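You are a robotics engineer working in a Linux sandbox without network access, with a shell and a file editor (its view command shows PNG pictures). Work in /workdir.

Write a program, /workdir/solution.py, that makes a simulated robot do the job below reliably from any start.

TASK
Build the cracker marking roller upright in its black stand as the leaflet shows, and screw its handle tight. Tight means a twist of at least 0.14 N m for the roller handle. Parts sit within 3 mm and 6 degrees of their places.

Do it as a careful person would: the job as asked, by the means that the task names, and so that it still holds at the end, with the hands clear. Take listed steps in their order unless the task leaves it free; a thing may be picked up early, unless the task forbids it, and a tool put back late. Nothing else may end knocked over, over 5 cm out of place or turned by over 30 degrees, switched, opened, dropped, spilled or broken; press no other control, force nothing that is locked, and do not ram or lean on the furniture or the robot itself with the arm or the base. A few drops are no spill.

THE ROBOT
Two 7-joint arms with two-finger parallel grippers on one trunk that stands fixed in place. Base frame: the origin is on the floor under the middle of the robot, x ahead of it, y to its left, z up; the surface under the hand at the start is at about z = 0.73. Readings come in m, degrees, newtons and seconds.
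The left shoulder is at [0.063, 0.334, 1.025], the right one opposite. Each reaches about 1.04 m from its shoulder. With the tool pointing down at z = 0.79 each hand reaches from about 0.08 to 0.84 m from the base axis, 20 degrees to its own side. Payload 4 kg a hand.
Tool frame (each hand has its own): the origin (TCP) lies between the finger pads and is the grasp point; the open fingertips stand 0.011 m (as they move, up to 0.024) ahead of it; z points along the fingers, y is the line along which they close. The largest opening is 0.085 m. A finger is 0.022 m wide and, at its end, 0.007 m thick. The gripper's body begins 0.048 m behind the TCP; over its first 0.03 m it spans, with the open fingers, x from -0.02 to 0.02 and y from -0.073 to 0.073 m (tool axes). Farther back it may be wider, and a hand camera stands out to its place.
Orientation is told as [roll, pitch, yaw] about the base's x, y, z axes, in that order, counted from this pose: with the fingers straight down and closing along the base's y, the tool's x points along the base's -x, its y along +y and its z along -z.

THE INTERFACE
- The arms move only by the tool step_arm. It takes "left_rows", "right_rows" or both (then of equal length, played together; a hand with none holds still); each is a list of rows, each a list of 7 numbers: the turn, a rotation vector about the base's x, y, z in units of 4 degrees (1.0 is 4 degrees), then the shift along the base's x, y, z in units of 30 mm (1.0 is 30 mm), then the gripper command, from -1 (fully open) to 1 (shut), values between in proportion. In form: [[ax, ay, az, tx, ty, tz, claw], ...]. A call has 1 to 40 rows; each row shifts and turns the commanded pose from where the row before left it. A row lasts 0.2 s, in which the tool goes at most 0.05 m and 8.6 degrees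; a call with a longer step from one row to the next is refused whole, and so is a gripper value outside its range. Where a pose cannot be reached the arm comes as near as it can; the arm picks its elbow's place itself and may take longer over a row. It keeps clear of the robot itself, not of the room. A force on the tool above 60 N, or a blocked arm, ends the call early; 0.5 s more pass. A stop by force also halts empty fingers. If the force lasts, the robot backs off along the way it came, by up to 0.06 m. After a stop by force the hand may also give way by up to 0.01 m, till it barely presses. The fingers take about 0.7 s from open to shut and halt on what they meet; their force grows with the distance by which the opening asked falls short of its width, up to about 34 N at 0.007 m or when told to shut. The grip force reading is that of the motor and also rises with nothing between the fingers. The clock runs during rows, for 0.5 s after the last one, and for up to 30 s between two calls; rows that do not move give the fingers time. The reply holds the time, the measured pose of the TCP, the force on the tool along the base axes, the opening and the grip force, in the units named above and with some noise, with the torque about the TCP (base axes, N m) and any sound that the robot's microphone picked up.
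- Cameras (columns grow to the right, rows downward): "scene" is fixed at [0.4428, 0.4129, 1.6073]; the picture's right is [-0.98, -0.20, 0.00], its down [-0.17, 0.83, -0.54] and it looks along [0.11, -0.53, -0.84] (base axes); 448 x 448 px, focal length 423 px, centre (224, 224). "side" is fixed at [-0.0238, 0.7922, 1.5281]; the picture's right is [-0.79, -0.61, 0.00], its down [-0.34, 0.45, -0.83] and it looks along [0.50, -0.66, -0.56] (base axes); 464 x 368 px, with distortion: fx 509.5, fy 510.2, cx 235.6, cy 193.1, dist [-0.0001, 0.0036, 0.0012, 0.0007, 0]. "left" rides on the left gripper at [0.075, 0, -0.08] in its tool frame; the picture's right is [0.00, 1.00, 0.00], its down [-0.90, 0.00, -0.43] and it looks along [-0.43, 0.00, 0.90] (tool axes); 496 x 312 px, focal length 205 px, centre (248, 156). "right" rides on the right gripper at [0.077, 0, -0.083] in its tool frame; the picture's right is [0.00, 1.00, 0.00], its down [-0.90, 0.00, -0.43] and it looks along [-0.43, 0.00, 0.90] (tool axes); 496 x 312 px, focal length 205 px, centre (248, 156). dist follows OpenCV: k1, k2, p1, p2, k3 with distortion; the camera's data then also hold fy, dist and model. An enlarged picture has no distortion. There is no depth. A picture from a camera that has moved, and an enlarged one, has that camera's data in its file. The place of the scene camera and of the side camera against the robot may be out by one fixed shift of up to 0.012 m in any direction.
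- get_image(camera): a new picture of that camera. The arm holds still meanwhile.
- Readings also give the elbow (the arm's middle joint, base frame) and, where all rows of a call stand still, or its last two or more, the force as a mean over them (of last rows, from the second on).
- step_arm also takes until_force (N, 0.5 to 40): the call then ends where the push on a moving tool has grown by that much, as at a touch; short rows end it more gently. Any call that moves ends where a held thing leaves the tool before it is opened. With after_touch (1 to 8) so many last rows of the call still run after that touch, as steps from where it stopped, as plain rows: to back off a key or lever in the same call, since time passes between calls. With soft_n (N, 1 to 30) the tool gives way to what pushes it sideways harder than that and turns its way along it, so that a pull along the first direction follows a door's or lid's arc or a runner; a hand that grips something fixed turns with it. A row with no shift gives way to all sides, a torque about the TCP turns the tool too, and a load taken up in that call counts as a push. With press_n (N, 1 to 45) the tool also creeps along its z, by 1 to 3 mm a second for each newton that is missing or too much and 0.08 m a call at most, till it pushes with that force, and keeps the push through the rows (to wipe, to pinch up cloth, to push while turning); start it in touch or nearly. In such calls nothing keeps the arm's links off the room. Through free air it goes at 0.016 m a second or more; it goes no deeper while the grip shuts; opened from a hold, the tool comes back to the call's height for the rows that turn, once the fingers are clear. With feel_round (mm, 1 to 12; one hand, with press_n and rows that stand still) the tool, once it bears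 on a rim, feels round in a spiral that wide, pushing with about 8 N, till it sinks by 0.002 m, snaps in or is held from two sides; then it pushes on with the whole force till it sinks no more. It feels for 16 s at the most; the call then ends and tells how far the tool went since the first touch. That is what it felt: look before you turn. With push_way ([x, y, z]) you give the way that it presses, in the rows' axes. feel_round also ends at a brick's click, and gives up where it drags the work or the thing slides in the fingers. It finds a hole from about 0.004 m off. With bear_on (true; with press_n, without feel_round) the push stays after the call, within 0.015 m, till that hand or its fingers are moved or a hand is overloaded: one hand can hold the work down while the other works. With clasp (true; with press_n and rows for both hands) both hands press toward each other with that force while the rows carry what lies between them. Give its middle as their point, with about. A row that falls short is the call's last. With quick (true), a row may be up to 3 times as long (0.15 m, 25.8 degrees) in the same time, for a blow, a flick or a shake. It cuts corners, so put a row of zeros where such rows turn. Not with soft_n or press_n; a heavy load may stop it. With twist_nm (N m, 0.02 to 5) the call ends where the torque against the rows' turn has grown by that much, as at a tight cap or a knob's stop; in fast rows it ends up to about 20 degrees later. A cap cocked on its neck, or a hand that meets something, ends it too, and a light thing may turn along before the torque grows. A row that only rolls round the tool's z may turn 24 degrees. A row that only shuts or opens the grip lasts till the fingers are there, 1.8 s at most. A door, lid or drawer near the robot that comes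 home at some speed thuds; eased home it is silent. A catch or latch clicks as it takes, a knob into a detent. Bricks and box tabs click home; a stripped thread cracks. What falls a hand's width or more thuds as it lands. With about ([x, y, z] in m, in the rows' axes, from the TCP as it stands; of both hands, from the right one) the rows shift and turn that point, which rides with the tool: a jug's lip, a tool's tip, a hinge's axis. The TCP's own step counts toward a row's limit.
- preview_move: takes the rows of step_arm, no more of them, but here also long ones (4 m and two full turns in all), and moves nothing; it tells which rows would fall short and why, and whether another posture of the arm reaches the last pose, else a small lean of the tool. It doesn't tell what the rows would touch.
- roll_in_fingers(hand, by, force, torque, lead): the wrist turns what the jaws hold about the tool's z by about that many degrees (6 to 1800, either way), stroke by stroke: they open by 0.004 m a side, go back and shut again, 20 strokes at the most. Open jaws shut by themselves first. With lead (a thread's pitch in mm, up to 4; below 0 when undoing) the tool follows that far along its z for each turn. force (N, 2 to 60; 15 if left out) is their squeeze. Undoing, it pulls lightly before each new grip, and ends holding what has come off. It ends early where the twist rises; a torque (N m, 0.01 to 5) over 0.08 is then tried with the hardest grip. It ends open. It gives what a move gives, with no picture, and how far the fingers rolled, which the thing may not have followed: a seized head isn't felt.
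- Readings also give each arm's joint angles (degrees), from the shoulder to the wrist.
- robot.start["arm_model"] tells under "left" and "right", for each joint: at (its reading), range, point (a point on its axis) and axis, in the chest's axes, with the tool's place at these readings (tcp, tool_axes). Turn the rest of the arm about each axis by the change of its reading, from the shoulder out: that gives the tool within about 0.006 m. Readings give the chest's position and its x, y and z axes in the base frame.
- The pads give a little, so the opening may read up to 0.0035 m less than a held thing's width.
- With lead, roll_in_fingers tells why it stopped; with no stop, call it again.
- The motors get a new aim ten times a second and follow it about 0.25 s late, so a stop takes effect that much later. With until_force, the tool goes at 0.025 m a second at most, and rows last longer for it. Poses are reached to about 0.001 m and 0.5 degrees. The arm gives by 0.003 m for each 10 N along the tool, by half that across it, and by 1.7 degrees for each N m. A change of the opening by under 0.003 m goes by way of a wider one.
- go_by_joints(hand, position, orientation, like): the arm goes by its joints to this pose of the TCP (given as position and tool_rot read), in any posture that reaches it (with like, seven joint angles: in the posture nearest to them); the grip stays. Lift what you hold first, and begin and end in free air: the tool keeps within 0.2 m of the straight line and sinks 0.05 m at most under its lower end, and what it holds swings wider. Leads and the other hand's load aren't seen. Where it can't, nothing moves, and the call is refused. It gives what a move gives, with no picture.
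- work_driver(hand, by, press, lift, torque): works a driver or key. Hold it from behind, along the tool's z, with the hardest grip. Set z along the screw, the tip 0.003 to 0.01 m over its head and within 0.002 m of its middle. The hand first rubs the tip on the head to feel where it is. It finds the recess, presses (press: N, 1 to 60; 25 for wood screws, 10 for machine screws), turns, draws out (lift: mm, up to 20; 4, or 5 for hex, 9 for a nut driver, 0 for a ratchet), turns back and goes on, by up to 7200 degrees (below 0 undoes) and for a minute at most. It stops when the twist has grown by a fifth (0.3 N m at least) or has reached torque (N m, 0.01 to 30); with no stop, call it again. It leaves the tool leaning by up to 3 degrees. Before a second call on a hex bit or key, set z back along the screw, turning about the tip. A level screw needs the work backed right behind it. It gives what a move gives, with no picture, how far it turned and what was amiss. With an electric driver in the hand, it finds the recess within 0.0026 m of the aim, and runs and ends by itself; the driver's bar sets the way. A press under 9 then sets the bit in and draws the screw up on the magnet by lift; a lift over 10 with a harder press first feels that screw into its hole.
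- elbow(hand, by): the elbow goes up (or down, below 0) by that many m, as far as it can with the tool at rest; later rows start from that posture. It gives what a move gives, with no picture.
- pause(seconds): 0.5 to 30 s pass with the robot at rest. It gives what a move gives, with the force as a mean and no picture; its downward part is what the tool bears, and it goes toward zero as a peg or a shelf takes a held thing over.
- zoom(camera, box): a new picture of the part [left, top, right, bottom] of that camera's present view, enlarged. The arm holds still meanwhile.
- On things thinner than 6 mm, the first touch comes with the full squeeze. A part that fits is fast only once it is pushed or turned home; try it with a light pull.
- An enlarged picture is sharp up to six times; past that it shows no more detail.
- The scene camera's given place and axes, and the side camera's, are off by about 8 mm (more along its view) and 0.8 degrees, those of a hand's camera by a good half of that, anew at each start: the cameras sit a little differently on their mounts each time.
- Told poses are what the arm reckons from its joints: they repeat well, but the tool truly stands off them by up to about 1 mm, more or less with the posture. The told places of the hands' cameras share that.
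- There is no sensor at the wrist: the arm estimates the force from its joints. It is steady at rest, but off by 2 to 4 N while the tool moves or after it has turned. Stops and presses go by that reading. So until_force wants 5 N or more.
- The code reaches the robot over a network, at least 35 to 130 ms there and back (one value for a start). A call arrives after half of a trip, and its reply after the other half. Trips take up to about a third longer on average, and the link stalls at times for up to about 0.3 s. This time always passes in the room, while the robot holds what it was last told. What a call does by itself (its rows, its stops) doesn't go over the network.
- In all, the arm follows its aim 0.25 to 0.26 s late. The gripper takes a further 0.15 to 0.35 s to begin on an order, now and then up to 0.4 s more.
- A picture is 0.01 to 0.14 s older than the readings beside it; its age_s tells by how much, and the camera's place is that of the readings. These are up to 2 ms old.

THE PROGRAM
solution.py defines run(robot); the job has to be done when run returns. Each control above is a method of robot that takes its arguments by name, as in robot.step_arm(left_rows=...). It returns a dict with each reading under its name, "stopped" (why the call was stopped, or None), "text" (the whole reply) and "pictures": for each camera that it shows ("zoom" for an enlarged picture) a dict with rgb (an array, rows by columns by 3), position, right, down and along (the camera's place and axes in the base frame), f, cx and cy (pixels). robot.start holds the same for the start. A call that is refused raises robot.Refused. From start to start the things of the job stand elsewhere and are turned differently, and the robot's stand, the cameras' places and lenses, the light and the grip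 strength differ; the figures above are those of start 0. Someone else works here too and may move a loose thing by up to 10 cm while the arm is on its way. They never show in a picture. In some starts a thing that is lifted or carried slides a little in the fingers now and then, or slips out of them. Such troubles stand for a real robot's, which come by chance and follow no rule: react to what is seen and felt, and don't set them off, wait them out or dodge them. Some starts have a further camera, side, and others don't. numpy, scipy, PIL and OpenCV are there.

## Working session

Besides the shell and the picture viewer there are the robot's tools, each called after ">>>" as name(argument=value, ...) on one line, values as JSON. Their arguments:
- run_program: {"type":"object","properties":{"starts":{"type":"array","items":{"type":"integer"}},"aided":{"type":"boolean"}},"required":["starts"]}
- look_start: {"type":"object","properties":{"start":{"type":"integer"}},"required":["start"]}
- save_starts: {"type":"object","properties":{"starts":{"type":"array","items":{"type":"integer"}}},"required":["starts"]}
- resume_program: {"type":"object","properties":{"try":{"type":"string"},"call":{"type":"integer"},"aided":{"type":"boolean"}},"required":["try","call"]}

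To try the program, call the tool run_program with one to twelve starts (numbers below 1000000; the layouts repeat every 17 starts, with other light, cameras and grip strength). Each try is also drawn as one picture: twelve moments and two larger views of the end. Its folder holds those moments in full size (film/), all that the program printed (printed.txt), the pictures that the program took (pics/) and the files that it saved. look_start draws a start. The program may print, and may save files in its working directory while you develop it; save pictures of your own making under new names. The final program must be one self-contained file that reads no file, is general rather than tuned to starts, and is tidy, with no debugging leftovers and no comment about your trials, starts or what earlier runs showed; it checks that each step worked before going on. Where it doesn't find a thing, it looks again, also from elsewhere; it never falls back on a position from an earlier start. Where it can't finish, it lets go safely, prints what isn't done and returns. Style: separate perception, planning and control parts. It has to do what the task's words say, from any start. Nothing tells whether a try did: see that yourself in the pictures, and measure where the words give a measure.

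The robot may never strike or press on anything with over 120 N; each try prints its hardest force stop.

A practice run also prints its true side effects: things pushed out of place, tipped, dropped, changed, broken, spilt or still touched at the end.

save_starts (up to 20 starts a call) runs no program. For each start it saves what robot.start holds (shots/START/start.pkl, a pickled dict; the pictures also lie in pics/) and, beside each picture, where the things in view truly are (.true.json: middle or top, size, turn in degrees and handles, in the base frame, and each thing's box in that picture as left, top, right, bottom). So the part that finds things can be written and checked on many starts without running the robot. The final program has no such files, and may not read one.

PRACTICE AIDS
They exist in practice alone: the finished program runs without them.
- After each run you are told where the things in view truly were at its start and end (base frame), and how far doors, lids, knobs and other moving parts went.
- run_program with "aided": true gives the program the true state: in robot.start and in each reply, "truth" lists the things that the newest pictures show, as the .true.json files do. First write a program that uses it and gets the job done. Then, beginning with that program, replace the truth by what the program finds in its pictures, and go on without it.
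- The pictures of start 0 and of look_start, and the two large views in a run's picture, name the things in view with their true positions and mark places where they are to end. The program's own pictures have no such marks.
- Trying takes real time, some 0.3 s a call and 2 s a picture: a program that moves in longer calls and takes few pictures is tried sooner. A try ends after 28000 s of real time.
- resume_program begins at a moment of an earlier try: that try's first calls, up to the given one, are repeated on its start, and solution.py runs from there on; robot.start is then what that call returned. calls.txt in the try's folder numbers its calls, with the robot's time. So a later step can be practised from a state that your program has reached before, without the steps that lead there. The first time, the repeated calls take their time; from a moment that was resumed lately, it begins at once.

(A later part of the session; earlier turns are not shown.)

```bash
cd /workdir && cat src/11_find.py src/20_plan.py
```

```text
# ======================================================================================
# Perception: finding the things
# ======================================================================================

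# Brightness, redness and blueness against the grey board: the usual values and their spread.
RED = (-0.1, 0.75, -0.2), (0.6, 0.27, 0.15)
COLOURS = {
    "guide ring": ((0.05, -0.27, -0.42), (0.5, 0.12, 0.18)),
    "short spacer": ((-0.45, 0.29, -0.17), (0.4, 0.11, 0.12)),
    "long spacer": ((0.22, 0.21, -0.36), (0.33, 0.09, 0.10)),
    "marking wheel": ((0.68, 0.0, 0.02), (0.28, 0.08, 0.10)),
    "handle": RED,
    "axle": RED,
}
WELL_SEEN = 0.42    # the least support for a thing to count as seen
ON_THE_FLAT = (0.004, 0.004, 0, 0, 0, 4 * DEG)    # spreads for a thing that can only slide and turn


def best_fit(shape, guesses, pictures, reach, step, spread, keep=3):
    """Search about each guess, refine the few best, and give (support, pose) of the very best."""
    fits = []
    for _, pose in search(shape, guesses, pictures, reach, step)[:keep]:
        pose = refine(shape, pose, pictures, spread, max(step, 0.0015))
        fits.append((support(shape, pose, pictures)[0], pose))
    return max(fits, key=lambda entry: entry[0])


def calibrate(camera, pad_picture, opening, board=None, pictures=()):
    """Find a camera's true place by its hand's pads and, if given, by the board's edges.

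    Gives whether the pads are seen.
    """
    pads, tool = pads_shape(opening), pad_picture.tool
    if board is None:
        camera.mount = camera.told_mount
        _, found = search(pads, [tool], [pad_picture], (0.014, 0.012, 0.016), 0.002)[0]
        camera.mount = camera.mount.shifted(-tool.local(found.p))

    def sightings(x):
        from_tool = camera.mount.nudged(x[:6]).inverse()
        return [(pad_picture, pads, from_tool)] + [
            (picture, board_shape, from_tool @ picture.tool.inverse() @ board.pose.nudged(x[6:]))
            for picture in pictures]

    spread = [0.003] * 3 + [0.8 * DEG] * 3 + [0.008, 0.008, 0.0003, 0, 0, 1 * DEG]
    for reach in (0.006 if pictures else 0.002, 0.002):
        camera.mount = camera.mount.nudged(fit_edges(sightings, spread, reach)[:6])
    return support(pads, tool, [pad_picture])[0] > 0.5


def find_board(pictures):
    middle = 0.5, -0.08, BOARD_Z - HALF_SIZE["board"][2]
    guesses = [upright(middle, yaw * DEG) for yaw in range(-12, 13, 2)]
    score, pose = best_fit(board_shape, guesses, pictures, (0.2, 0.22, 0), 0.012,
                           (0.01, 0.01, 0, 0, 0, 2 * DEG))
    return Thing("board", pose) if score > 0.3 else None


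def leaflet_face(across, up):
    """Points of the leaflet's face in its frame, by their place across it and their height."""
    across, up = np.broadcast_arrays(across, up)
    return np.stack([up * np.tan(LEAFLET_LEAN), across, up], -1)


def find_leaflet(board, pictures):
    """The leaflet beyond the board, by how much whiter it is inside its outline than outside."""
    across, up, side = np.linspace(-0.2, 0.2, 30), np.linspace(0.01, 0.12, 8), LEAFLET_WIDTH / 2
    inside, outside = (np.vstack([leaflet_face(across, inset), leaflet_face(side - inset, up),
                                  leaflet_face(inset - side, up)]) for inset in (0.005, -0.005))
    shifts = shift_grid((0.09, 0.22, 0), 0.006)
    middle = np.append(board.pose.apply(0.27 * EX)[:2], TABLE_Z)
    best = 0.1, None
    for yaw in np.arange(-24, 25, 2) * DEG:
        pose, total, count = upright(middle, yaw), 0, 0
        for picture in pictures:
            (inner, shown), (outer, also_shown) = (picture.colours(pose.apply(points) + shifts[:, None])
                                                   for points in (inside, outside))
            whiter = np.clip((inner - outer) @ (1, -1, 2), -0.1, 0.4) * (inner[..., 0] > 0)
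            total = total + (whiter * shown * also_shown).sum(1)
            count = count + (shown * also_shown).sum(1)
        scores = total / np.maximum(count, len(inside))
        if scores.max() > best[0]:
            best = scores.max(), pose.shifted(shifts[scores.argmax()])
    return best[1]


def fit_stand(guesses, pictures, is_empty):
    shape = stand_shape if is_empty else block_shape
    guesses = [pose.nudged([0, 0, 0, 0, 0, yaw * DEG]) for pose in guesses for yaw in (-5, 0, 5)]
    return best_fit(shape, guesses, pictures, (0.012, 0.012, 0), 0.002, ON_THE_FLAT)


def find_stand(scene, pictures):
    is_empty = scene.stack_height is None
    rise = scene.board.half[2] + HALF_SIZE["stand"][2]
    places = scene.board.pose.apply(shift_grid((0.2, 0.4, 0), 0.1) + rise * EZ)
    guesses = [upright(place, yaw * DEG) for place in places for yaw in range(0, 90, 15)]
    rough = search(stand_shape if is_empty else block_shape, guesses, pictures, (0.05, 0.05, 0), 0.01)
    score, pose = fit_stand([pose for _, pose in rough[:10]], pictures, is_empty)
    return Thing("stand", pose) if score > 0.3 else None


def likeness(colours, kind):
    usual, spread = COLOURS[kind]
    return np.exp(-(((colours - usual) / spread) ** 2).sum(-1) / 2).astype(np.float32)


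def colour_spots(kind, picture, scene):
    """Places on the table where a picture taken from above has a spot of this part's colour."""
    def blurred(image, size):
        return cv2.GaussianBlur(image, (0, 0), size * picture.f / (picture.eye.p[2] - BOARD_Z))

    radius, _, half_length = HALF_SIZE[kind]
    alike, brightness = likeness(picture.colour, kind), picture.colour[..., 0]
    response = blurred(alike, 0.55 * radius) - 0.7 * blurred(alike, 1.6 * radius)
    if kind in DISCS:
        bore = blurred(brightness, 2 * BORE_RADIUS) - blurred(brightness, 0.6 * BORE_RADIUS)
        response += np.clip(bore, 0, 0.5) * blurred(alike, 0.55 * radius)
    peaks = (response >= cv2.dilate(response, np.ones((21, 21)))) & (response > 0.1)
    rows, columns = np.nonzero(peaks & (picture.hidden_beyond > 1))
    spots = []
    for k in np.argsort(-response[rows, columns]):
        ray = picture.ray((columns[k], rows[k]))
        for surface in (BOARD_Z + 2 * HALF_SIZE["stand"][2], BOARD_Z, TABLE_Z):
            place = picture.eye.p + ray * (surface + min(half_length, 0.018) - picture.eye.p[2]) / ray[2]
            if scene.surface_z(place) > surface - 0.001:
                break
        if scene.off_board(place) < 0.3:
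            spots.append(place)
    return spots[:8]


def colour_match(kind, pose, pictures):
    """How much the part's colour fills its outline, less a share of how much it surrounds it."""
    radius, _, half_length = HALF_SIZE[kind]
    inner, outer = [], []
    for picture in pictures:
        eye = pose.local(picture.eye.p)
        if kind in DISCS:
            inside = circle(0.65 * radius, 0.7 * half_length * np.sign(eye[2]), 12)
        else:
            inside = np.vstack([circle(0.005, z, 4) for z in (-0.02, 0, 0.02)])
        around = circle(0.012 + np.hypot(radius, half_length), 0, 16) @ swing(EZ, unit(eye)).T
        for points, values in ((inside, inner), (around, outer)):
            colours, shown = picture.colours(pose.apply(points))
            values += list(likeness(colours[shown], kind))
    return np.mean(inner or [0]) - 0.5 * np.mean(outer or [0])


def resting_poses(kind, place, scene):
    """The ways in which a part can lie at a place."""
    if kind in DISCS:
        tilts = [(0, 0)] + [(tilt, yaw) for tilt in (18, 34) for yaw in range(0, 360, 45)]
        tilts += [(90, yaw) for yaw in range(0, 180, 20) if "spacer" in kind]
    else:
        tilts = [(0, yaw) for yaw in range(0, 90, 15)] + [(90, yaw) for yaw in range(0, 180, 12)]
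    return [scene.settled(kind, Pose(place, scene.board.pose.R @ turn(yaw * DEG * EZ) @ turn(tilt * DEG * EY)))
            for tilt, yaw in tilts]


def fit_resting(kind, guesses, pictures, scene, reach, step):
    """The best pose of a part that rests on something; one that lies almost level is set level."""
    shape = SHAPES[kind]
    spread = np.array([0.003, 0.003, 0.003, 6 * DEG, 6 * DEG, 0 if kind in DISCS else 5 * DEG])
    score, pose = best_fit(shape, guesses, pictures, (reach, reach, 0), step, spread)
    upmost = np.abs(pose.R[2]).argmax()
    up = pose.R[:, upmost] * np.sign(pose.R[2, upmost])
    if kind in DISCS and upmost != 2:
        up = unit(EZ - pose.axis * pose.axis[2])
    if angle_between(up, EZ) < 14 * DEG:
        level = scene.settled(kind, pose.turned(swing(up, EZ), pose.p))
        to_part = upright(level.p).inverse() @ level
        flat_shape = moved_shape(shape, to_part)
        level_score, flat = best_fit(flat_shape, [upright(level.p)], pictures, (0.004, 0.004, 0), 0.001, ON_THE_FLAT)
        if level_score > score - 0.06:
            return level_score, flat @ to_part
    return score, pose


def with_rod(grip, pictures):
    """The pose of a red grip turned toward the end at which a rod is best seen, and its support."""
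    guesses = [grip.nudged([0, 0, 0, flip, 0, 0]).turned(turn(yaw * DEG * EZ), grip.p)
               for flip in (0, np.pi) for yaw in np.arange(-4, 4.1, 0.5)]
    return search(rod_shape, guesses, pictures, (0, 0, 0), 0.001)[0]


def find_loose(wanted, pictures, scene):
    """The best sightings of the wanted parts, which may name a kind several times."""
    sightings = []
    for kind in sorted({"handle" if kind == "axle" else kind for kind in wanted}):
        tried = []
        for place in (spot for picture in pictures for spot in colour_spots(kind, picture, scene)):
            if any(np.linalg.norm(place - other) < 0.012 for other in tried):
                continue
            tried.append(place)
            views = [picture for picture in pictures if picture.shows(picture.eye.local(place))] or pictures
            guesses = resting_poses(kind, place, scene)
            score, pose = fit_resting(kind, guesses, views, scene, 0.015, 0.003)
            match, found = colour_match(kind, pose, views), Thing(kind, pose)
            if kind == "handle" and "axle" in wanted and abs(pose.axis[2]) < 0.5:
                rod_score, rod_pose = with_rod(pose, pictures)
                found = Thing("axle", rod_pose) if rod_score > 0.25 else found
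            if score > WELL_SEEN and match > 0.1:
                sightings.append((score + 0.4 * match, found))
    things, missing = [], list(wanted)
    for _, thing in sorted(sightings, key=lambda entry: -entry[0]):
        apart = all(np.linalg.norm(thing.pose.p - other.pose.p) > 0.75 * (thing.half[0] + other.half[0])
                    for other in things)
        if apart and thing.kind in missing:
            missing.remove(thing.kind)
            things.append(thing)
    return things


def read_survey(scene, pictures, wanted):
    """Bring the scene up to date from pictures of the whole board."""
    for picture in pictures:
        picture.take_for_grey(scene.board.pose.apply(shift_grid((0.14, 0.34, 0), 0.02)))
    if scene.leaflet is None:
        scene.leaflet = find_leaflet(scene.board, pictures)
    if scene.leaflet is not None:
        side = LEAFLET_WIDTH / 2
        corners = leaflet_face([-side, side, side, -side], [0.004, 0.004, LEAFLET_HEIGHT, LEAFLET_HEIGHT])
        for picture in pictures:
            picture.hide_polygon(scene.leaflet.apply(corners))
    scene.stand = find_stand(scene, pictures)
    if scene.stand is not None and scene.stack_height is not None:
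        heights = np.arange(-0.02, scene.stack_height + 0.001, 0.005)
        radii = np.where(heights < 0, 0.017, 0.03) if scene.stack_height else np.full(len(heights), 0.017)
        for picture in pictures:
            picture.hide_behind_balls(scene.shoulder + np.outer(heights, EZ), radii)
    scene.loose = find_loose(wanted, pictures, scene)


# ======================================================================================
# Planning
# ======================================================================================

class ArmModel:
    """Kinematics of one arm, for many postures at once."""

    def __init__(self, start, hand):
        model = start["arm_model"][hand]
        chest = Pose(np.array(start["chest position"]), np.array(start["chest axes"]).T)
        self.reference = np.radians(model["at"])
        self.low, self.high = np.radians(model["range"]).T
        self.points = chest.apply(model["point"])
        self.axes = unit(np.array(model["axis"]) @ chest.R.T)
        tool_axes = Rotation.from_matrix(chest.R @ np.array(model["tool_axes"]).T).as_matrix()
        self.tool = Pose(chest.apply(model["tcp"]), tool_axes)

    def forward(self, joints):
        """The TCP's places and orientations, and each joint's point and axis."""
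        joints = np.atleast_2d(joints)
        R, shift = np.tile(np.eye(3), (len(joints), 1, 1)), np.zeros((len(joints), 3))
        points, axes = [], []
        for point, axis, angle in zip(self.points, self.axes, (joints - self.reference).T):
            points.append(R @ point + shift)
            axes.append(R @ axis)
            R = R @ turn(angle[:, None] * axis)
            shift = points[-1] - R @ point
        return R @ self.tool.p + shift, R @ self.tool.R, np.stack(points, 1), np.stack(axes, 1)

    def pose(self, joints):
        p, R, _, _ = self.forward(joints)
        return Pose(p[0], R[0])

    def solve(self, p, R, joints, rounds):
        """Least-motion steps toward the poses, as the robot takes them; also what is left over."""
        lever = 0.3
        for _ in range(rounds):
            now_p, now_R, points, axes = self.forward(joints)
            error = np.hstack([p - now_p, lever * turn_between(now_R, R)])
            rows = np.concatenate([np.cross(axes, now_p[:, None] - points), lever * axes], 2)
            normal = rows.transpose(0, 2, 1) @ rows + 1e-4 * np.eye(6)
            step = (rows @ np.linalg.solve(normal, error[..., None]))[..., 0]
            step /= np.maximum(1, np.abs(step).max(1, keepdims=True) / 0.4)
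            joints = np.clip(joints + step, self.low, self.high)
        return joints, np.linalg.norm(error, axis=1)

    def limit_margin(self, joints):
        return np.minimum(joints - self.low, self.high - joints).min(-1)


def hand_balls(opening):
    """Balls (x, y, z, radius) in the tool frame that fill the gripper, its camera and the wrist."""
    side, tip = opening / 2, fingertip_reach(opening)
    finger = [(x, side + 0.0035, tip - back, 0.0035)
              for x in (-0.0075, 0, 0.0075) for back in (0.0035, 0.011, 0.019, 0.027, 0.034)]
    finger += [(x, side + 0.008, tip - back, 0.006)
               for x in (-0.004, 0.004) for back in (0.012, 0.022, 0.032)]
    finger += [(0, side + 0.010, tip - 0.046, 0.014), (0, side + 0.022, tip - 0.052, 0.013),
               (0, side / 2 + 0.042, tip / 2 - 0.064, 0.015), (0, 0.060, -0.078, 0.016),
               (0.008, side / 2 + 0.010, tip / 2 - 0.062, 0.012),
               (-0.008, side / 2 + 0.010, tip / 2 - 0.062, 0.012),
               (0, 0.010, -0.066, 0.020), (0, 0.026, -0.088, 0.022),
               (-0.044, 0.008, -0.092, 0.014), (-0.044, 0.008, -0.112, 0.014),
               (0.058, 0.020, -0.172, 0.032)]
    middle = [(0, 0, -0.125, 0.040), (0, 0, -0.165, 0.050), (0, 0, -0.21, 0.052),
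              (0, 0, -0.26, 0.056), (0.052, 0, -0.110, 0.012), (0.082, 0, -0.099, 0.023)]
    return np.vstack([finger, np.array(finger) * [1, -1, 1, 1], middle])


def thing_balls(kind, pose):
    """Balls that fill a part at this pose."""
    radius, _, half_length = HALF_SIZE[kind]
    if kind in DISCS:
        angles = np.linspace(0, 2 * np.pi, 10, endpoint=False)
        ring = radius - half_length
        balls = [(ring * np.cos(a), ring * np.sin(a), 0, half_length) for a in angles]
    else:
        balls = [(0, 0, z, 0.015) for z in np.linspace(-0.018, 0.018, 4)]
    if kind == "axle":
        balls += [(0, 0, half_length + z, 0.007) for z in np.linspace(0.01, ROD_LENGTH, 12)]
    balls = np.array(balls)
    return np.c_[pose.apply(balls[:, :3]), balls[:, 3]]


def place_balls(balls, p, R):
    """Tool-frame balls at many tool poses: an array of poses by balls by 4."""
    centres = balls[:, :3] @ R.transpose(0, 2, 1) + p[:, None]
    return np.concatenate([centres, np.broadcast_to(balls[:, 3:], (len(p), len(balls), 1))], 2)


class Obstacles:
    """Boxes and cylinders, with the distance of balls from the nearest of them."""

    def __init__(self):
        self.solids = []

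    def add(self, pose, half, is_round=False):
        self.solids.append((pose, np.asarray(half, float), is_round))

    def add_between(self, low, high):
        self.add(Pose((np.array(low) + high) / 2), (np.array(high) - low) / 2)

    def add_thing(self, thing):
        self.add(thing.pose, thing.half, thing.kind in DISCS)
        if thing.kind == "axle":
            middle = thing.pose @ Pose((thing.half[2] + ROD_LENGTH / 2) * EZ)
            self.add(middle, (ROD_RADIUS, ROD_RADIUS, ROD_LENGTH / 2), True)

    def clearance(self, balls):
        nearest = np.full(balls.shape[:-1], 1.0)
        for pose, half, is_round in self.solids:
            local = np.abs(pose.local(balls[..., :3]))
            if is_round:
                over = np.stack([np.hypot(local[..., 0], local[..., 1]) - half[0],
                                 local[..., 2] - half[2]], -1)
            else:
                over = local - half
            distance = np.linalg.norm(np.maximum(over, 0), axis=-1) + np.minimum(over.max(-1), 0)
            nearest = np.minimum(nearest, distance)
        return (nearest - balls[..., 3]).min(-1)


def room_obstacles(scene):
    """The fixed furniture, placed by the board that lies on it, and the robot's own frame."""
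    room = Obstacles()
    if scene.board is None:
        room.add_between((-1, -2, 0), (2, 2, 0.88))
        room.add_between((0.66, -2, 0), (2, 2, 1.0))
        nearest_x, farthest_x, y = 0.36, 0.60, -0.05
    else:
        nearest_x = farthest_x = scene.board.pose.p[0]
        y = scene.board.pose.p[1] + 0.01
    room.add_between((-1, -2, 1.25), (farthest_x - 0.05, y - 0.43, 2))     # shelf on the right
    room.add_between((-1, -2, 1.07), (farthest_x - 0.15, y - 0.54, 1.3))   # its brackets
    room.add_between((-1, -2, 0), (2, y - 0.64, 2))                        # wall on the right
    room.add_between((nearest_x + 0.35, -2, 1.43), (2, 2, 2))              # shelves ahead
    room.add_between((nearest_x + 0.57, -2, 0), (2, 2, 2))                 # wall ahead
    room.add_between((-0.3, -0.5, 0), (0.17, 0.5, 0.75))                   # the arms' plinth
    room.add_between((-0.2, -0.06, 0), (0.0, 0.06, 2))                     # the mast
    room.add_between((-0.2, -0.16, 1.55), (0.08, 0.16, 2))                 # the head
    return room


def table_obstacles(scene, without=None, with_rod=True):
    """Everything that stands or lies on the table."""
    things = Obstacles()
    for thing in scene.loose:
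        if thing is not without:
            things.add_thing(thing)
    if scene.leaflet is not None:
        slant = LEAFLET_HEIGHT / np.cos(LEAFLET_LEAN)
        face = scene.leaflet @ Pose(np.zeros(3), turn(LEAFLET_LEAN * EY))
        things.add(face @ Pose(np.array([0.05, 0, slant / 2])),
                   (0.05, LEAFLET_WIDTH / 2 + 0.015, slant / 2 + 0.005))
    if scene.stand is not None:
        things.add_thing(scene.stand)
        if scene.stack_height is not None and with_rod:
            radius = HALF_SIZE["guide ring"][0]
            things.add(Pose(scene.shoulder), (ROD_RADIUS, ROD_RADIUS, ROD_LENGTH + 0.002), True)
            things.add(Pose(scene.shoulder), (radius, radius, scene.stack_height), True)
    return things


def surface_obstacles(scene):
    surfaces = Obstacles()
    surfaces.add_between((-1, -2, 0), (2, 2, TABLE_Z))
    if scene.board is not None:
        surfaces.add_thing(scene.board)
    return surfaces


@dataclass
class Stroke:
    """Straight moves of one hand: a route by the joints ends at the first of the poses."""
    poses: list
    cost: float = 0.0
    hold: Pose = None         # the part's pose in the tool frame, where the stroke grasps one
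    joints: np.ndarray = None
    hand: str = None

    def samples(self, count=4):
        poses = [self.poses[0]]
        for start, end in zip(self.poses, self.poses[1:]):
            poses += [start.toward(end, (k + 1) / count) for k in range(count)]
        return np.array([pose.p for pose in poses]), np.array([pose.R for pose in poses])


class Planner:
    """Chooses postures for strokes and finds routes between postures that touch nothing."""

    ARM_MARGIN = 0.015
    ROUTE_MARGIN = 0.012
    STROKE_MARGIN = 0.003

    def __init__(self, start, scene):
        self.arms = {hand: ArmModel(start, hand) for hand in HANDS}
        self.scene = scene
        self.random = np.random.default_rng(0)

    def _link_balls(self, points):
        shoulder, elbow, wrist = points[:, 1], points[:, 3], points[:, 5]
        centres = [shoulder + share * (elbow - shoulder) for share in (0.3, 0.5, 0.7, 0.85, 1)]
        centres += [elbow + share * (wrist - elbow) for share in (0.2, 0.4, 0.6, 0.8, 1)]
        return np.concatenate([np.stack(centres, 1), np.full((len(points), 10, 1), 0.064)], 2)

    def _other_arm(self, hand, postures):
        other = HANDS[1 - HANDS.index(hand)]
        p, R, points, _ = self.arms[other].forward(postures[other])
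        hand_part = np.array([(0.02, 0, z, 0.085) for z in (-0.04, -0.12, -0.2)])
        return np.vstack([self._link_balls(points)[0], place_balls(hand_part, p, R)[0]])

    def _arm_clearance(self, hand, joints, postures):
        """Distance of the links from the room, the table's things, the other arm and the base."""
        arm = self.arms[hand]
        p, R, points, _ = arm.forward(joints)
        links = self._link_balls(points)
        hand_part = place_balls(np.array([(0.02, 0, z, 0.08) for z in (-0.04, -0.12, -0.2)]), p, R)
        solids = Obstacles()
        solids.solids = table_obstacles(self.scene).solids + surface_obstacles(self.scene).solids
        room = room_obstacles(self.scene)
        own_base = Obstacles()
        own_base.add(Pose(arm.points[0]), (0.07, 0.07, 0.19), True)
        outer = np.concatenate([links[:, 6:], hand_part], 1)
        whole = np.concatenate([links, hand_part], 1)
        other = self._other_arm(hand, postures)
        between = (np.linalg.norm(whole[:, :, None, :3] - other[:, :3], axis=-1)
                   - whole[:, :, None, 3] - other[:, 3]).min((1, 2))
        return np.minimum.reduce([solids.clearance(links), room.clearance(links), between - 0.01,
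                                  room.clearance(place_balls(hand_balls(0.06), p, R)),
                                  own_base.clearance(outer)])

    def _seeds(self, hand, p, R):
        """Rough elbow-up postures for each pose: several elbow swings, each with either wrist flip."""
        arm = self.arms[hand]
        reach = p - 0.31 * R[:, :, 2] - arm.points[1]
        sense = np.sign(arm.axes[0][2])
        bearing = np.arctan2(reach[:, 1], reach[:, 0])
        seeds = []
        for elbow_swing in (-0.9, -0.45, 0, 0.45, 0.9):
            for roll, bend in ((0, 1.0), (1.5, 1.0), (-1.5, 1.0), (0, -0.7)):
                joints = np.tile([0, 0.7, elbow_swing, 1.5, roll, bend, 0], (len(p), 1))
                joints[:, 0] = sense * bearing + 0.6 * elbow_swing
                _, seed_R, _, axes = arm.forward(joints)
                twist = np.einsum("ni,ni->n", turn_between(seed_R, R), axes[:, 6])
                joints[:, 6] = np.clip(twist, -2.8, 2.8)
                seeds.append(joints)
        return np.stack(seeds, 1)

    def rank(self, hand, strokes, postures, opening, things, load=None, limit=80):
        """The strokes that this hand can make, best first, each with the posture to begin in."""
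        arm = self.arms[hand]
        if not strokes:
            return []
        p, R = (np.array(part) for part in zip(*(stroke.samples() for stroke in strokes)))
        steps = p.shape[1]
        balls = hand_balls(opening) if load is None else np.vstack([hand_balls(opening), load])
        gaps = things.clearance(place_balls(balls, p.reshape(-1, 3), R.reshape(-1, 3, 3)))
        gaps = gaps.reshape(-1, steps).min(1)
        wrist_reach = np.linalg.norm(p - 0.31 * R[..., 2] - arm.points[1], axis=-1)
        costs = np.array([stroke.cost for stroke in strokes]) + 60 * np.maximum(0, 0.02 - gaps)
        usable = np.flatnonzero((gaps > self.STROKE_MARGIN) & (wrist_reach.max(1) < 0.735)
                                & (wrist_reach.min(1) > 0.25))
        usable = usable[np.argsort(costs[usable], kind="stable")][:limit]
        if not len(usable):
            return []

        seeds = self._seeds(hand, p[usable, 0], R[usable, 0])
        seeds = np.concatenate([seeds, np.tile(postures[hand], (len(usable), 1, 1))], 1)
        index = np.repeat(usable, seeds.shape[1])
        first, error = arm.solve(p[index, 0], R[index, 0], seeds.reshape(-1, 7), 25)
        sane = (error < 1e-3) & (first[:, 1] > -0.2) & (np.abs(first[:, [0, 2]]).max(1) < 2.0)
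        index, first = index[sane], first[sane]
        joints, extra = first, np.zeros(len(first))
        for step in range(steps):
            if not len(index):
                return []
            moved, error = arm.solve(p[index, step], R[index, step], joints, 5)
            margin = arm.limit_margin(moved)
            room = self._arm_clearance(hand, moved, postures)
            extra = np.maximum(extra, 4 * np.maximum(0, 25 * DEG - margin)
                               + 12 * np.maximum(0, 0.06 - room)
                               + 1.5 * np.maximum(0, 0.4 - np.abs(moved[:, 5])))
            good = ((error < 1e-3) & (margin > 5 * DEG) & (room > self.ARM_MARGIN)
                    & (np.abs(moved - joints).max(1) < 0.6))
            index, first, joints, extra = index[good], first[good], moved[good], extra[good]
        total = (costs[index] + extra + 0.2 * np.abs(first - postures[hand]).max(1)
                 + 0.15 * np.abs(first[:, 2]) + 0.1 * np.abs(first[:, 4]))
        ranked, taken = [], set()
        for k in np.argsort(total):
            if index[k] not in taken:
                taken.add(index[k])
                stroke = strokes[index[k]]
                ranked.append(replace(stroke, cost=total[k], joints=first[k], hand=hand))
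        return ranked

    def route(self, hand, goal, postures, opening, load=None):
        """Postures to pass on the way to the goal, each reached straight by the joints, or None."""
        arm, start = self.arms[hand], postures[hand]
        balls = hand_balls(opening) if load is None else np.vstack([hand_balls(opening), load])
        things = table_obstacles(self.scene)
        things.solids += surface_obstacles(self.scene).solids

        def spare(joints):
            p, R, _, _ = arm.forward(joints)
            return np.minimum(things.clearance(place_balls(balls, p, R)) - self.ROUTE_MARGIN,
                              self._arm_clearance(hand, joints, postures) - self.ARM_MARGIN)

        ends = np.array([start, goal])
        allowed = np.minimum(spare(ends), 0) - 1e-4

        def is_free(a, b):
            joints = np.linspace(a, b, 3 + int(np.abs(b - a).max() / 0.025))
            from_ends = np.abs(joints[:, None] - ends).max(-1)
            needed = (allowed + 0.08 * from_ends).min(1).clip(None, 0.015)
            return bool(np.all(spare(joints) >= needed))

        if is_free(start, goal):
            return [goal]
        raised = [self._raised(hand, joints) for joints in ends]
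        for between in ([raised[0]], [raised[1]], raised):
            path = [start, *between, goal]
            if all(is_free(a, b) for a, b in zip(path, path[1:])):
                return path[1:]
        return self._search(arm, start, goal, raised, spare, is_free)

    def _raised(self, hand, joints):
        pose = self.arms[hand].pose(joints)
        high = np.r_[pose.p[:2], max(pose.p[2] + 0.04, 1.03)]
        return self.arms[hand].solve(high[None], pose.R[None], joints[None], 12)[0][0]

    def _search(self, arm, start, goal, raised, spare, is_free):
        """Grow a tree of free straight moves from each end until they can be joined."""
        shares = self.random.uniform(0, 1, (400, 1))
        samples = raised[0] + shares * (raised[1] - raised[0]) + self.random.normal(0, 0.35, (400, 7))
        samples = samples[(arm.limit_margin(samples) > 8 * DEG) & (spare(samples) > 0.02)]
        length = np.abs(samples - start).max(1) + np.abs(samples - goal).max(1)
        trees = [[start]], [[goal]]
        for joints in [*raised, *samples[np.argsort(length)][:50]]:
            branches = []
            for tree in trees:
                near = sorted(tree, key=lambda path: (len(path), np.abs(path[-1] - joints).max()))
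                branches.append(next((path for path in near[:4] if is_free(path[-1], joints)), None))
            if all(branch is not None for branch in branches):
                return [*branches[0][1:], joints, *branches[1][::-1]]
            for tree, branch in zip(trees, branches):
                if branch is not None:
                    tree.append([*branch, joints])
        return None

    def legs(self, hand, start, goal):
        """Split a straight joint move into legs along which the tool itself goes nearly straight."""
        p = self.arms[hand].forward(np.linspace(start, goal, 15))[0]
        along = unit(p[-1] - p[0])
        bulge = np.linalg.norm(np.cross(p - p[0], along), axis=1).max()
        sag = min(p[0, 2], p[-1, 2]) - p[:, 2].min()
        if bulge < 0.12 and sag < 0.03:
            return [goal]
        middle = (start + goal) / 2
        return self.legs(hand, start, middle) + self.legs(hand, middle, goal)
```

```bash
cd /workdir && cat src/21_strokes.py src/30_control.py /tmp/main.py dev/p.py
```

```text
# How far the hand may lean against a part's axis: when the part is to be mounted from that
# hold, and when it is only to be set down elsewhere.
MOUNT_LEANS = {"axle": (70, 62, 78), "handle": (0,), **dict.fromkeys(DISCS, (30, 10, 42, 50, 56))}
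CARRY_LEANS = {"axle": (90, 70, 110, -90, -70, -110, 50, 130),
               "handle": (0, 180, *range(-135, -29, 15), *range(30, 136, 15)),
               **dict.fromkeys(DISCS, (0, 20, -20, 40, -40, 60, 80))}
HOVER = 0.06          # above a grasp, where the hand takes a close look
PAD_CLEARANCE = 0.0012


def grip_width(kind):
    return 2 * HALF_SIZE[kind][0]


def pad_outline(width, opening):
    """Points round the ends of both pads, shut on this width and open, in the tool frame."""
    tip = fingertip_reach(width)
    outline = [(x, 0) for x in np.linspace(-1, 1, 7)] + [(x, back) for x in (-1, 1) for back in (0.005, 0.01, 0.02)]
    return np.array([(x * PAD_HALF_WIDTH, side * y, tip - back) for x, back in outline for side in (-1, 1)
                     for y in (width / 2, opening / 2 + PAD_THICKNESS)])


def hand_on_part(kind, lean):
    """The tool's pose in the frame of a part that it holds with this lean against the part's axis."""
    R, tip = hand_rotation(0, lean), fingertip_reach(grip_width(kind))
    if kind not in DISCS:
        height, depth = (0.019, 0.007) if kind == "axle" else (0.03 * np.cos(lean) ** 3 * 0.6, 0.009)
        depth += 0.004 * (kind == "handle") * np.cos(lean) ** 8
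        return Pose(height * EZ - R @ ((tip - depth) * EZ), R)
    # The pads' lowest corner stays just above the disc's underside, and their cut with the
    # disc's middle plane is centred on its axis.
    bite, slope = min(HALF_SIZE[kind][2] - 0.0015, 0.008), max(np.tan(abs(lean)), 1e-3)
    near, far = -bite * slope, min(bite / slope, 2 * PAD_HALF_WIDTH / np.cos(lean) - bite * slope)
    side = 1 if lean >= 0 else -1
    corner = np.array([side * (near + far) / 2, 0, -bite])
    return Pose(corner - R @ (-side * PAD_HALF_WIDTH, 0, tip), R)


def body_clears(obstacles, pose, opening):
    """Whether the hand behind its pads keeps off these obstacles."""
    balls = hand_balls(opening)
    balls = balls[balls[:, 2] < fingertip_reach(opening) - 0.04]
    return obstacles.clearance(np.c_[pose.apply(balls[:, :3]), balls[:, 3]]) > 0.005


def grasp_strokes(thing, leans, opening, scene):
    """Ways down onto a part; leans maps each lean in degrees to its cost."""
    kind, surfaces, itself = thing.kind, surface_obstacles(scene), Obstacles()
    itself.add_thing(thing)
    if kind in DISCS:
        frames = [Pose(thing.pose.p, swing(EZ, side * thing.pose.axis)) for side in (1, -1)
                  if side * thing.pose.axis[2] > -0.3]
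        downhill = np.arctan2(thing.pose.axis[1], thing.pose.axis[0]) if thing.tilt > 5 * DEG else 0
        yaws = downhill + np.arange(0, 360, 15) * DEG
        lifts = np.arange(0, 0.0021 if kind == "marking wheel" else 0.0036, 0.0005)
    else:
        frames, yaws, lifts = [thing.pose], np.arange(4) * 90 * DEG, np.arange(0, 0.0061, 0.0005)
    outline, strokes = pad_outline(grip_width(kind), opening), []
    for frame, yaw, lean in product(frames, yaws, leans):
        part = frame @ upright((0, 0, 0), yaw)
        grasp = part @ hand_on_part(kind, lean * DEG)
        askew = abs(grasp.R[2, 1])
        if askew > 0.35 or grasp.axis[2] > -0.35:
            continue
        points = np.pad(grasp.apply(outline) + lifts[:, None, None] * EZ, ((0, 0), (0, 0), (0, 1)))
        enough = lifts[surfaces.clearance(points) > PAD_CLEARANCE]
        if len(enough) and body_clears(surfaces, grasp, opening) and body_clears(itself, grasp, opening):
            grasp = grasp.shifted(enough[0] * EZ)
            cost = leans[lean] + 250 * enough[0] + 3 * askew
            strokes.append(Stroke([grasp.shifted(HOVER * EZ), grasp], cost, grasp.inverse() @ part))
    return strokes


def seat_of(kind, scene):
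    """Where a part's middle is when it meets the rod's tip or the socket's rim, and when it is home."""
    half = HALF_SIZE[kind][2] * EZ
    if kind == "axle":
        return scene.stand.pose.p + scene.stand.half[2] * EZ + half, scene.shoulder - half
    if kind == "handle":
        return scene.tip + half, scene.tip + half - HANDLE_LEAD_IN * EZ
    return scene.tip + half, scene.shoulder + scene.stack_height * EZ + half


def tool_for(kind, hold, place, near, scene):
    """The tool's pose, turned least from orientation near, that sets the held part upright at a place."""
    R = swing(near @ hold.axis, EZ) @ near
    if kind == "axle":
        across = scene.stand.pose.R.T @ R @ hold.R[:, 0]
        R = turn(-((np.arctan2(across[1], across[0]) + np.pi / 4) % (np.pi / 2) - np.pi / 4) * EZ) @ R
    return Pose(place - R @ hold.p, R)


def backward(pose):
    """The level direction from a hand's camera toward its fingers' other side."""
    return -unit(np.cross(pose.R[:, 1], EZ)) * np.sign(np.cross(pose.R[:, 1], EZ) @ (pose.R[:, 0] + 0.5 * pose.axis))


def mount_strokes(kind, hold, scene):
    """Ways to mount a held part: a view of its seat, the way down, and the way back."""
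    meets, home = seat_of(kind, scene)
    strokes = []
    for yaw in np.arange(0, 360, 90 if kind == "axle" else 15) * DEG:
        near = scene.stand.pose.R @ turn(yaw * EZ) @ hold.R.T
        above = tool_for(kind, hold, meets + 0.015 * EZ, near, scene)
        down = tool_for(kind, hold, home + 0.008 * EZ, near, scene)
        back = {"axle": 0.05, "handle": 0.045}.get(kind, 0.07)
        poses = [above.shifted(back * backward(above) + 0.005 * EZ), above, down]
        if kind == "handle":
            poses += [down.turned(turn(-share * SCREW_STROKE * EZ), home) for share in (0.5, 1)]
        else:
            poses += [down.shifted(-WITHDRAW * down.axis)]
        strokes.append(Stroke(poses, 0, hold))
    return strokes


def free_spots(scene, without, near):
    """A few roomy places on the board, near a given place."""
    spots = scene.board.pose.apply(shift_grid((0.1, 0.3, 0), 0.02) + 0.012 * EZ)
    room = table_obstacles(scene, without).clearance(np.pad(spots, ((0, 0), (0, 1)))[:, None])
    costs = np.linalg.norm((spots - near)[:, :2], axis=1) + 4 * np.maximum(0, 0.09 - room)
    chosen = []
    for k in np.argsort(costs):
        if room[k] > 0.04 and all(np.linalg.norm(spots[k] - other) > 0.07 for other in chosen):
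            chosen.append(spots[k])
    return chosen[:3]


def set_down_strokes(kind, hold, spots, opening, scene):
    """Ways to set a held part down: discs flat, the axle lying, the handle standing if it can."""
    lying = [turn(90 * DEG * EY) @ turn(roll * DEG * EZ) for roll in range(0, 360, 90)]
    stances = [(np.eye(3), 0)] * (kind != "axle") + [(R, 3) for R in lying if kind not in DISCS]
    stances += [(turn(np.pi * EX), 0)] * (kind in DISCS)
    surfaces, strokes = surface_obstacles(scene), []
    for (rank, spot), (stance, cost) in product(enumerate(spots), stances):
        down = scene.settled(kind, Pose(spot, stance)) @ hold.inverse()
        if down.axis[2] > -0.3 or not body_clears(surfaces, down, opening):
            continue
        for yaw in np.arange(0, 360, 20) * DEG:
            turned = down.turned(turn(yaw * EZ), spot)
            hole_toward_robot = max(0.0, (turned @ hold).axis[0] + 0.7) * (kind == "handle" and cost > 0)
            strokes.append(Stroke([turned.shifted(HOVER * EZ), turned], cost + 0.4 * rank + hole_toward_robot, hold))
    return strokes


def station_strokes(place, yaw, camera_place):
    """Poses in which the camera looks about straight down from about this place."""
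    strokes = []
    for shift, lean, turned in product(shift_grid((0.03, 0.03, 0.03), 0.03), (25, 20), (0, -12, 12)):
        R = hand_rotation(yaw + turned * DEG, lean * DEG)
        cost = 12 * np.abs(shift).sum() + 0.05 * (25 - lean) + 0.03 * abs(turned)
        strokes.append(Stroke([Pose(place + shift - R @ camera_place, R)], cost))
    return strokes


def parking_strokes(hand):
    """Poses at the hand's own side of the table, out of the other arm's way."""
    side = 1 if hand == "left" else -1
    return [Stroke([Pose(np.array([x, side * y, 1.0]), hand_rotation(yaw * DEG, lean * DEG))], x - 6 * y)
            for x, y, yaw, lean in product((0.34, 0.42, 0.5), (0.36, 0.43, 0.5), (150, 180, 210), (0, 20, 40))]


# ======================================================================================
# Control
# ======================================================================================

class Hand:
    """One arm with its gripper and camera: the robot's calls in metres and radians."""

    ROW_SHIFT, ROW_TURN, ROW_SECONDS, MAX_ROWS = 0.03, 4 * DEG, 0.2, 40

    def __init__(self, robot, name, readings):
        self.robot, self.name, self.readings = robot, name, readings
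        self.claw = -1.0
        self.camera = HandCamera(robot.start["pictures"][name], self.pose)
        self.held = None    # the part in the fingers, posed in the tool frame

    def _reading(self, what):
        return np.array(self.readings[f"{self.name}_{what}"], float)

    @property
    def pose(self):
        R = Rotation.from_euler("xyz", self._reading("tool_rot"), degrees=True).as_matrix()
        return Pose(self._reading("position"), R @ FINGERS_DOWN)

    @property
    def joints(self):
        return np.radians(self._reading("joint angles"))

    @property
    def opening(self):
        return float(self._reading("width"))

    @property
    def load(self):
        """Balls that fill the held part, in the tool frame."""
        return None if self.held is None else thing_balls(self.held.kind, self.held.pose)

    def _call(self, control, **arguments):
        reply = getattr(self.robot, control)(**arguments)
        self.readings.update(reply)
        stopped = reply["stopped"]
        if self.held is not None and self.opening < grip_width(self.held.kind) - 0.008:
            kind, self.held = self.held.kind, None
            raise Trouble(f"the {kind} has left the fingers")
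        return stopped

    def follow(self, poses, settle=2, **options):
        """Pass these poses, one to a row, and come to rest; gives why it was stopped, or None."""
        poses = [self.pose, *poses]
        steps = [(turn_between(a.R, b.R) / self.ROW_TURN, (b.p - a.p) / self.ROW_SHIFT)
                 for a, b in zip(poses, poses[1:])] + [(np.zeros(3), np.zeros(3))] * settle
        rows = [[*map(float, rotation), *map(float, shift), self.claw] for rotation, shift in steps]
        for first in range(0, len(rows), self.MAX_ROWS):
            part = {f"{self.name}_rows": rows[first:first + self.MAX_ROWS]}
            stopped = self._call("step_arm", **part, **options)
            if stopped:
                return stopped
        return None

    def move(self, goal, speed=0.08, **options):
        """Go straight to a pose; gives why the move was stopped, or None."""
        start = self.pose
        distance, angle = start.gap(goal)
        count = int(np.ceil(max(distance / (speed * self.ROW_SECONDS), angle / (6 * DEG), 1)))
        return self.follow([start.toward(goal, (k + 1) / count) for k in range(count)], **options)

    def reach(self, goal, speed=0.08, within=0.003):
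        """Go straight to a pose through free air, and make sure of having got there."""
        for _ in range(3):
            stopped = self.move(goal, speed)
            if stopped or self.pose.gap(goal)[0] < within:
                break
        if self.pose.gap(goal)[0] > within + 0.003:
            raise Trouble(f"the {self.name} hand fell short of its aim ({stopped})")

    def feel(self, goal, force=6.0, speed=0.025):
        """Go straight toward a pose until something is touched; gives the way that is left."""
        self.move(goal, speed, until_force=force)
        return self.pose.gap(goal)[0]

    def rest(self, rows=2):
        self.follow([], rows)

    def set_opening(self, opening):
        """Open or shut the fingers and wait for them; what they open from is no longer held."""
        if opening > self.opening + 0.002:
            self.held = None
        self.claw = float(np.clip(1 - 2 * opening / MAX_OPENING, -1, 1))
        self.rest(3)

    def torque_at_rest(self):
        """The mean torque about the vertical while the arm stands still."""
        torques = []
        for _ in range(4):
            self.rest(1)
            torques.append(self._reading("torque")[2])
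        return float(np.mean(torques))

    def go_by_joints(self, goal, joints):
        """Go to a pose in the posture nearest to these joints."""
        angles = Rotation.from_matrix(goal.R @ FINGERS_DOWN).as_euler("xyz", degrees=True)
        try:
            stopped = self._call("go_by_joints", hand=self.name, position=goal.p.tolist(),
                                 orientation=angles.tolist(), like=np.degrees(joints).tolist())
        except self.robot.Refused as refusal:
            stopped = f"refused: {refusal}"
        if stopped:
            raise Trouble(f"the {self.name} arm did not get there ({stopped})")

    def look(self, box, through_hand=False):
        """The part [left, top, right, bottom] of the camera's view, enlarged."""
        raw = self.robot.zoom(camera=self.name, box=[int(v) for v in box])["pictures"]["zoom"]
        picture = Picture(raw, self.camera, self.pose.p)
        if not through_hand:
            balls = hand_balls(self.opening)
            picture.hide_behind_balls(picture.tool.apply(balls[:, :3]), balls[:, 3])
        return picture

    def look_at(self, place, radius):
        """An enlarged picture of a ball in the room, with whatever the held part hides left out."""
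        picture = self.look(self.camera.box_around(self.pose.local(place), radius))
        if self.held is not None:
            picture.hide_behind_balls(picture.tool.apply(self.load[:, :3]), self.load[:, 3] + 0.003)
        return picture


import pickle
def run(robot):
    scene=Scene(); pl=Planner(robot.start,scene); rd=dict(robot.start)
    H={h:Hand(robot,h,rd) for h in HANDS}
    post=lambda:{h:H[h].joints for h in HANDS}
    def goto(h,strokes):
        for s in pl.rank(h,strokes,post(),0.085,Obstacles())[:3]:
            r=pl.route(h,s.joints,post(),0.085)
            if r is None: print('no route'); continue
            for q in r:
                for l in pl.legs(h,H[h].joints,q): H[h].go_by_joints(pl.arms[h].pose(l),l)
            H[h].rest(); return s
        print('FAIL',h)
    data={}
    goto('left',parking_strokes('left')); out=[]
    for h,y,yaw,side in (('right',-0.28,90,-1),('left',0.13,270,1)):
        s=goto(h,station_strokes(np.array([0.5,y,1.16]),np.pi,H[h].camera.mount.p)); out.append(round(s.cost,1))
        pad=H[h].look([128,175,368,290],True); ok=calibrate(H[h].camera,pad,H[h].opening)
        A=H[h].look([83,0,413,207]); m1=(H[h].pose.inverse()@told_eye(robot.get_image(camera=h)['pictures'][h])).p
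        if scene.board is None: scene.board=find_board([A])
        s=goto(h,station_strokes(np.r_[scene.board.pose.p[:2]+[0,side*0.07],1.19],yaw*DEG,H[h].camera.mount.p)); out.append(round(s.cost,1))
        B=H[h].look([83,0,413,207]); m2=(H[h].pose.inverse()@told_eye(robot.get_image(camera=h)['pictures'][h])).p
        data[h]=(pad,A,B); print(ok,[(m*1000).round(1) for m in (H[h].camera.told_mount.p,m1,m2)])
        s=goto(h,parking_strokes(h)); out.append(s.poses[0].p)
    print(out)
    for h in HANDS:
        for p in data[h]: p._directions={}
    pickle.dump({h:[dict(p.__dict__,camera=None,tool=(p.tool.p,p.tool.R),log=None,colour=None,rgb=p.rgb.astype(np.uint8)) for p in data[h]]+[(H[h].camera.told_mount.p,H[h].camera.told_mount.R)] for h in HANDS},open('survey.pkl','wb'))
import glob,json,pickle,time,sys,os
for _f in sorted(glob.glob('/workdir/src/[012]*.py')): exec(compile(open(_f).read(),_f,'exec'))
np.set_printoptions(precision=4,suppress=True,linewidth=200)
def load(f):
    p={k:(np.array(v) if isinstance(v,list) else v) for k,v in json.load(open(f[:-4]+'.json')).items()}
    p['rgb']=cv2.imread(f)[...,::-1].copy(); return p
NAME={'roller stand':'stand','roller axle':'axle','roller handle':'handle','grey prep board':'board'}
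def truth(s):
    out={}
    for f in glob.glob('/workdir/shots/%d/pics/*.true.json'%(s if os.path.exists('/workdir/shots/%d'%s) else s%17)):
        for t in json.load(open(f))['things']:
            if 'size' in t: out[(t['name'],tuple(t['centre']))]=dict(t,kind=NAME.get(t['name'],t['name']))
    return list(out.values())
MOUNT={}
def camera(h,s):
    st=pickle.load(open('/workdir/shots/%d/start.pkl'%s,'rb'))
    return HandCamera(st['pictures'][h],Pose(np.array(st[h+'_position']),FINGERS_DOWN))
def draw(pic,items,scale=1):
    im=cv2.resize(pic.rgb[...,::-1].astype(np.uint8),None,fx=scale,fy=scale,interpolation=cv2.INTER_CUBIC)
    for shape,pose in items:
        sp=pic.eye.inverse()@pose; P,T,Wt=edges_in_view(shape,sp); seen=sp.apply(P)
        for (u,v),ok in zip((pic.pixels(seen)+0.5)*scale-0.5,pic.shows(seen)):
            if abs(u)<5000 and abs(v)<5000: cv2.circle(im,(int(u*8),int(v*8)),6,(255,0,255) if ok else (255,255,0),-1,cv2.LINE_AA,3)
    return im
def mont(ims,cols,out='/tmp/m.png'):
    H=max(i.shape[0] for i in ims);W=max(i.shape[1] for i in ims)
    g=np.zeros(((len(ims)+cols-1)//cols*H,cols*W,3),np.uint8)
    for k,i in enumerate(ims):
        r,c=divmod(k,cols); g[r*H:r*H+i.shape[0],c*W:c*W+i.shape[1]]=i
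    cv2.imwrite(out,g)
NOB=np.zeros((0,4))
def oldpic(f,cam,w=0.085,hide=True):
    raw=load(f); tool=told_eye(raw)@cam.told_mount.inverse(); p=Picture(raw,cam,tool.p)
    if hide: b=hand_balls(w); p.hide_behind_balls(p.tool.apply(b[:,:3]),b[:,3])
    return p
def compare(scene,T,quiet=False):
    out=[]
    for t in T:
        k=t['kind']
        if k not in HALF_SIZE: continue
        c=[x for x in scene.loose+[scene.stand,scene.board] if x is not None and x.kind==k]
        pos=lambda x:x.pose.p+(0.07*x.pose.axis if k=='axle' else 0)
        if not c: out.append('%s MISSING'%k); continue
        x=min(c,key=lambda x:np.linalg.norm(pos(x)-t['centre'])); e=(pos(x)-t['centre'])*1000; tl=np.degrees(min(x.tilt,np.pi-x.tilt))
        if not quiet or np.abs(e).max()>quiet or abs(tl-t['tilt'])>6: out.append('%s %s t%d/%d'%(k[:7],e.round(1),round(tl),t['tilt']))
    return out
```

```bash
cd /workdir && ls runs | tail -8 && cat runs/018_start19/calls.txt | cut -c1-400 | tail -12; cat runs/018_start19/printed.txt | tail -12; ls runs/018_start19/film; cat /tmp/t7.py
```

```text
015_start1
016_start1
016_start18
016_start35
018_start19
018_start22
018_start26
018_start31
1 4.8 s go_by_joints
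2 5.8 s step_arm
3 13.9 s go_by_joints
4 14.9 s step_arm
5 14.9 s zoom
6 15.1 s zoom
7 15.1 s get_image
8 20.9 s go_by_joints
9 21.9 s step_arm
10 22.0 s zoom
11 22.0 s get_image
12 27.1 s go_by_joints
  File "<frozen runpy>", line 203, in _run_module_as_main
  File "<frozen runpy>", line 88, in _run_code
  File "solution.py", line 1452, in run
    s=goto(h,parking_strokes(h)); out.append(s.poses[0].p)
  File "solution.py", line 1439, in goto
    for l in pl.legs(h,H[h].joints,q): H[h].go_by_joints(pl.arms[h].pose(l),l)
                                       ~~~~~~~~~~~~~~~~~^^^^^^^^^^^^^^^^^^^^^^
  File "solution.py", line 1410, in go_by_joints
    raise Trouble(f"the {self.name} arm did not get there ({stopped})")
<run_path>.Trouble: the right arm did not get there (stopped (right hand): the arm was blocked; the commanded pose is now the measured one)
00_0s.png
01_0s.png
02_6s.png
03_6s.png
04_14s.png
05_14s.png
06_21s.png
07_21s.png
08_27s.png
09_27s.png
10_27s.png
11_27s.png
exec(open('/workdir/dev/p.py').read())
ims=[]
for s in (17,19,21,22,24,26,29,30,31):
    fs=sorted(glob.glob('runs/011_start%d/pics/*zoom.png'%s)); T=truth(s); t=time.time()
    cams={h:camera(h,s) for h in HANDS}; P={}; F={}
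    for h,k in (('right',0),('left',3)):
        F[h]=oldpic(fs[k+2],cams[h],hide=False); calibrate(cams[h],F[h],0.085)
        P[h]=[oldpic(f,cams[h]) for f in fs[k:k+2]]
    pics=P['left']+P['right']; sc=Scene(board=find_board(pics))
    for h in HANDS: calibrate(cams[h],F[h],0.085,sc.board,P[h])
    sc.board=find_board(pics)
    read_survey(sc,pics,['axle','handle',*STACK])
    lf=[(x['centre'],x['yaw']) for x in T if x['kind']=='leaflet']
    print(s,'t %.1f'%(time.time()-t),len(sc.loose),'leaflet',sc.leaflet and (sc.leaflet.p,np.degrees(turn_between(np.eye(3),sc.leaflet.R))[2].round()),lf); print('    ',compare(sc,T,5))
    if s in(19,24): ims+=[draw(p,[(SHAPES[x.kind],x.pose) for x in sc.loose+[sc.stand]]) *np.where(p.hidden_beyond>1,1,0.6)[...,None] for p in pics]
mont([i.astype(np.uint8) for i in ims],3)
```

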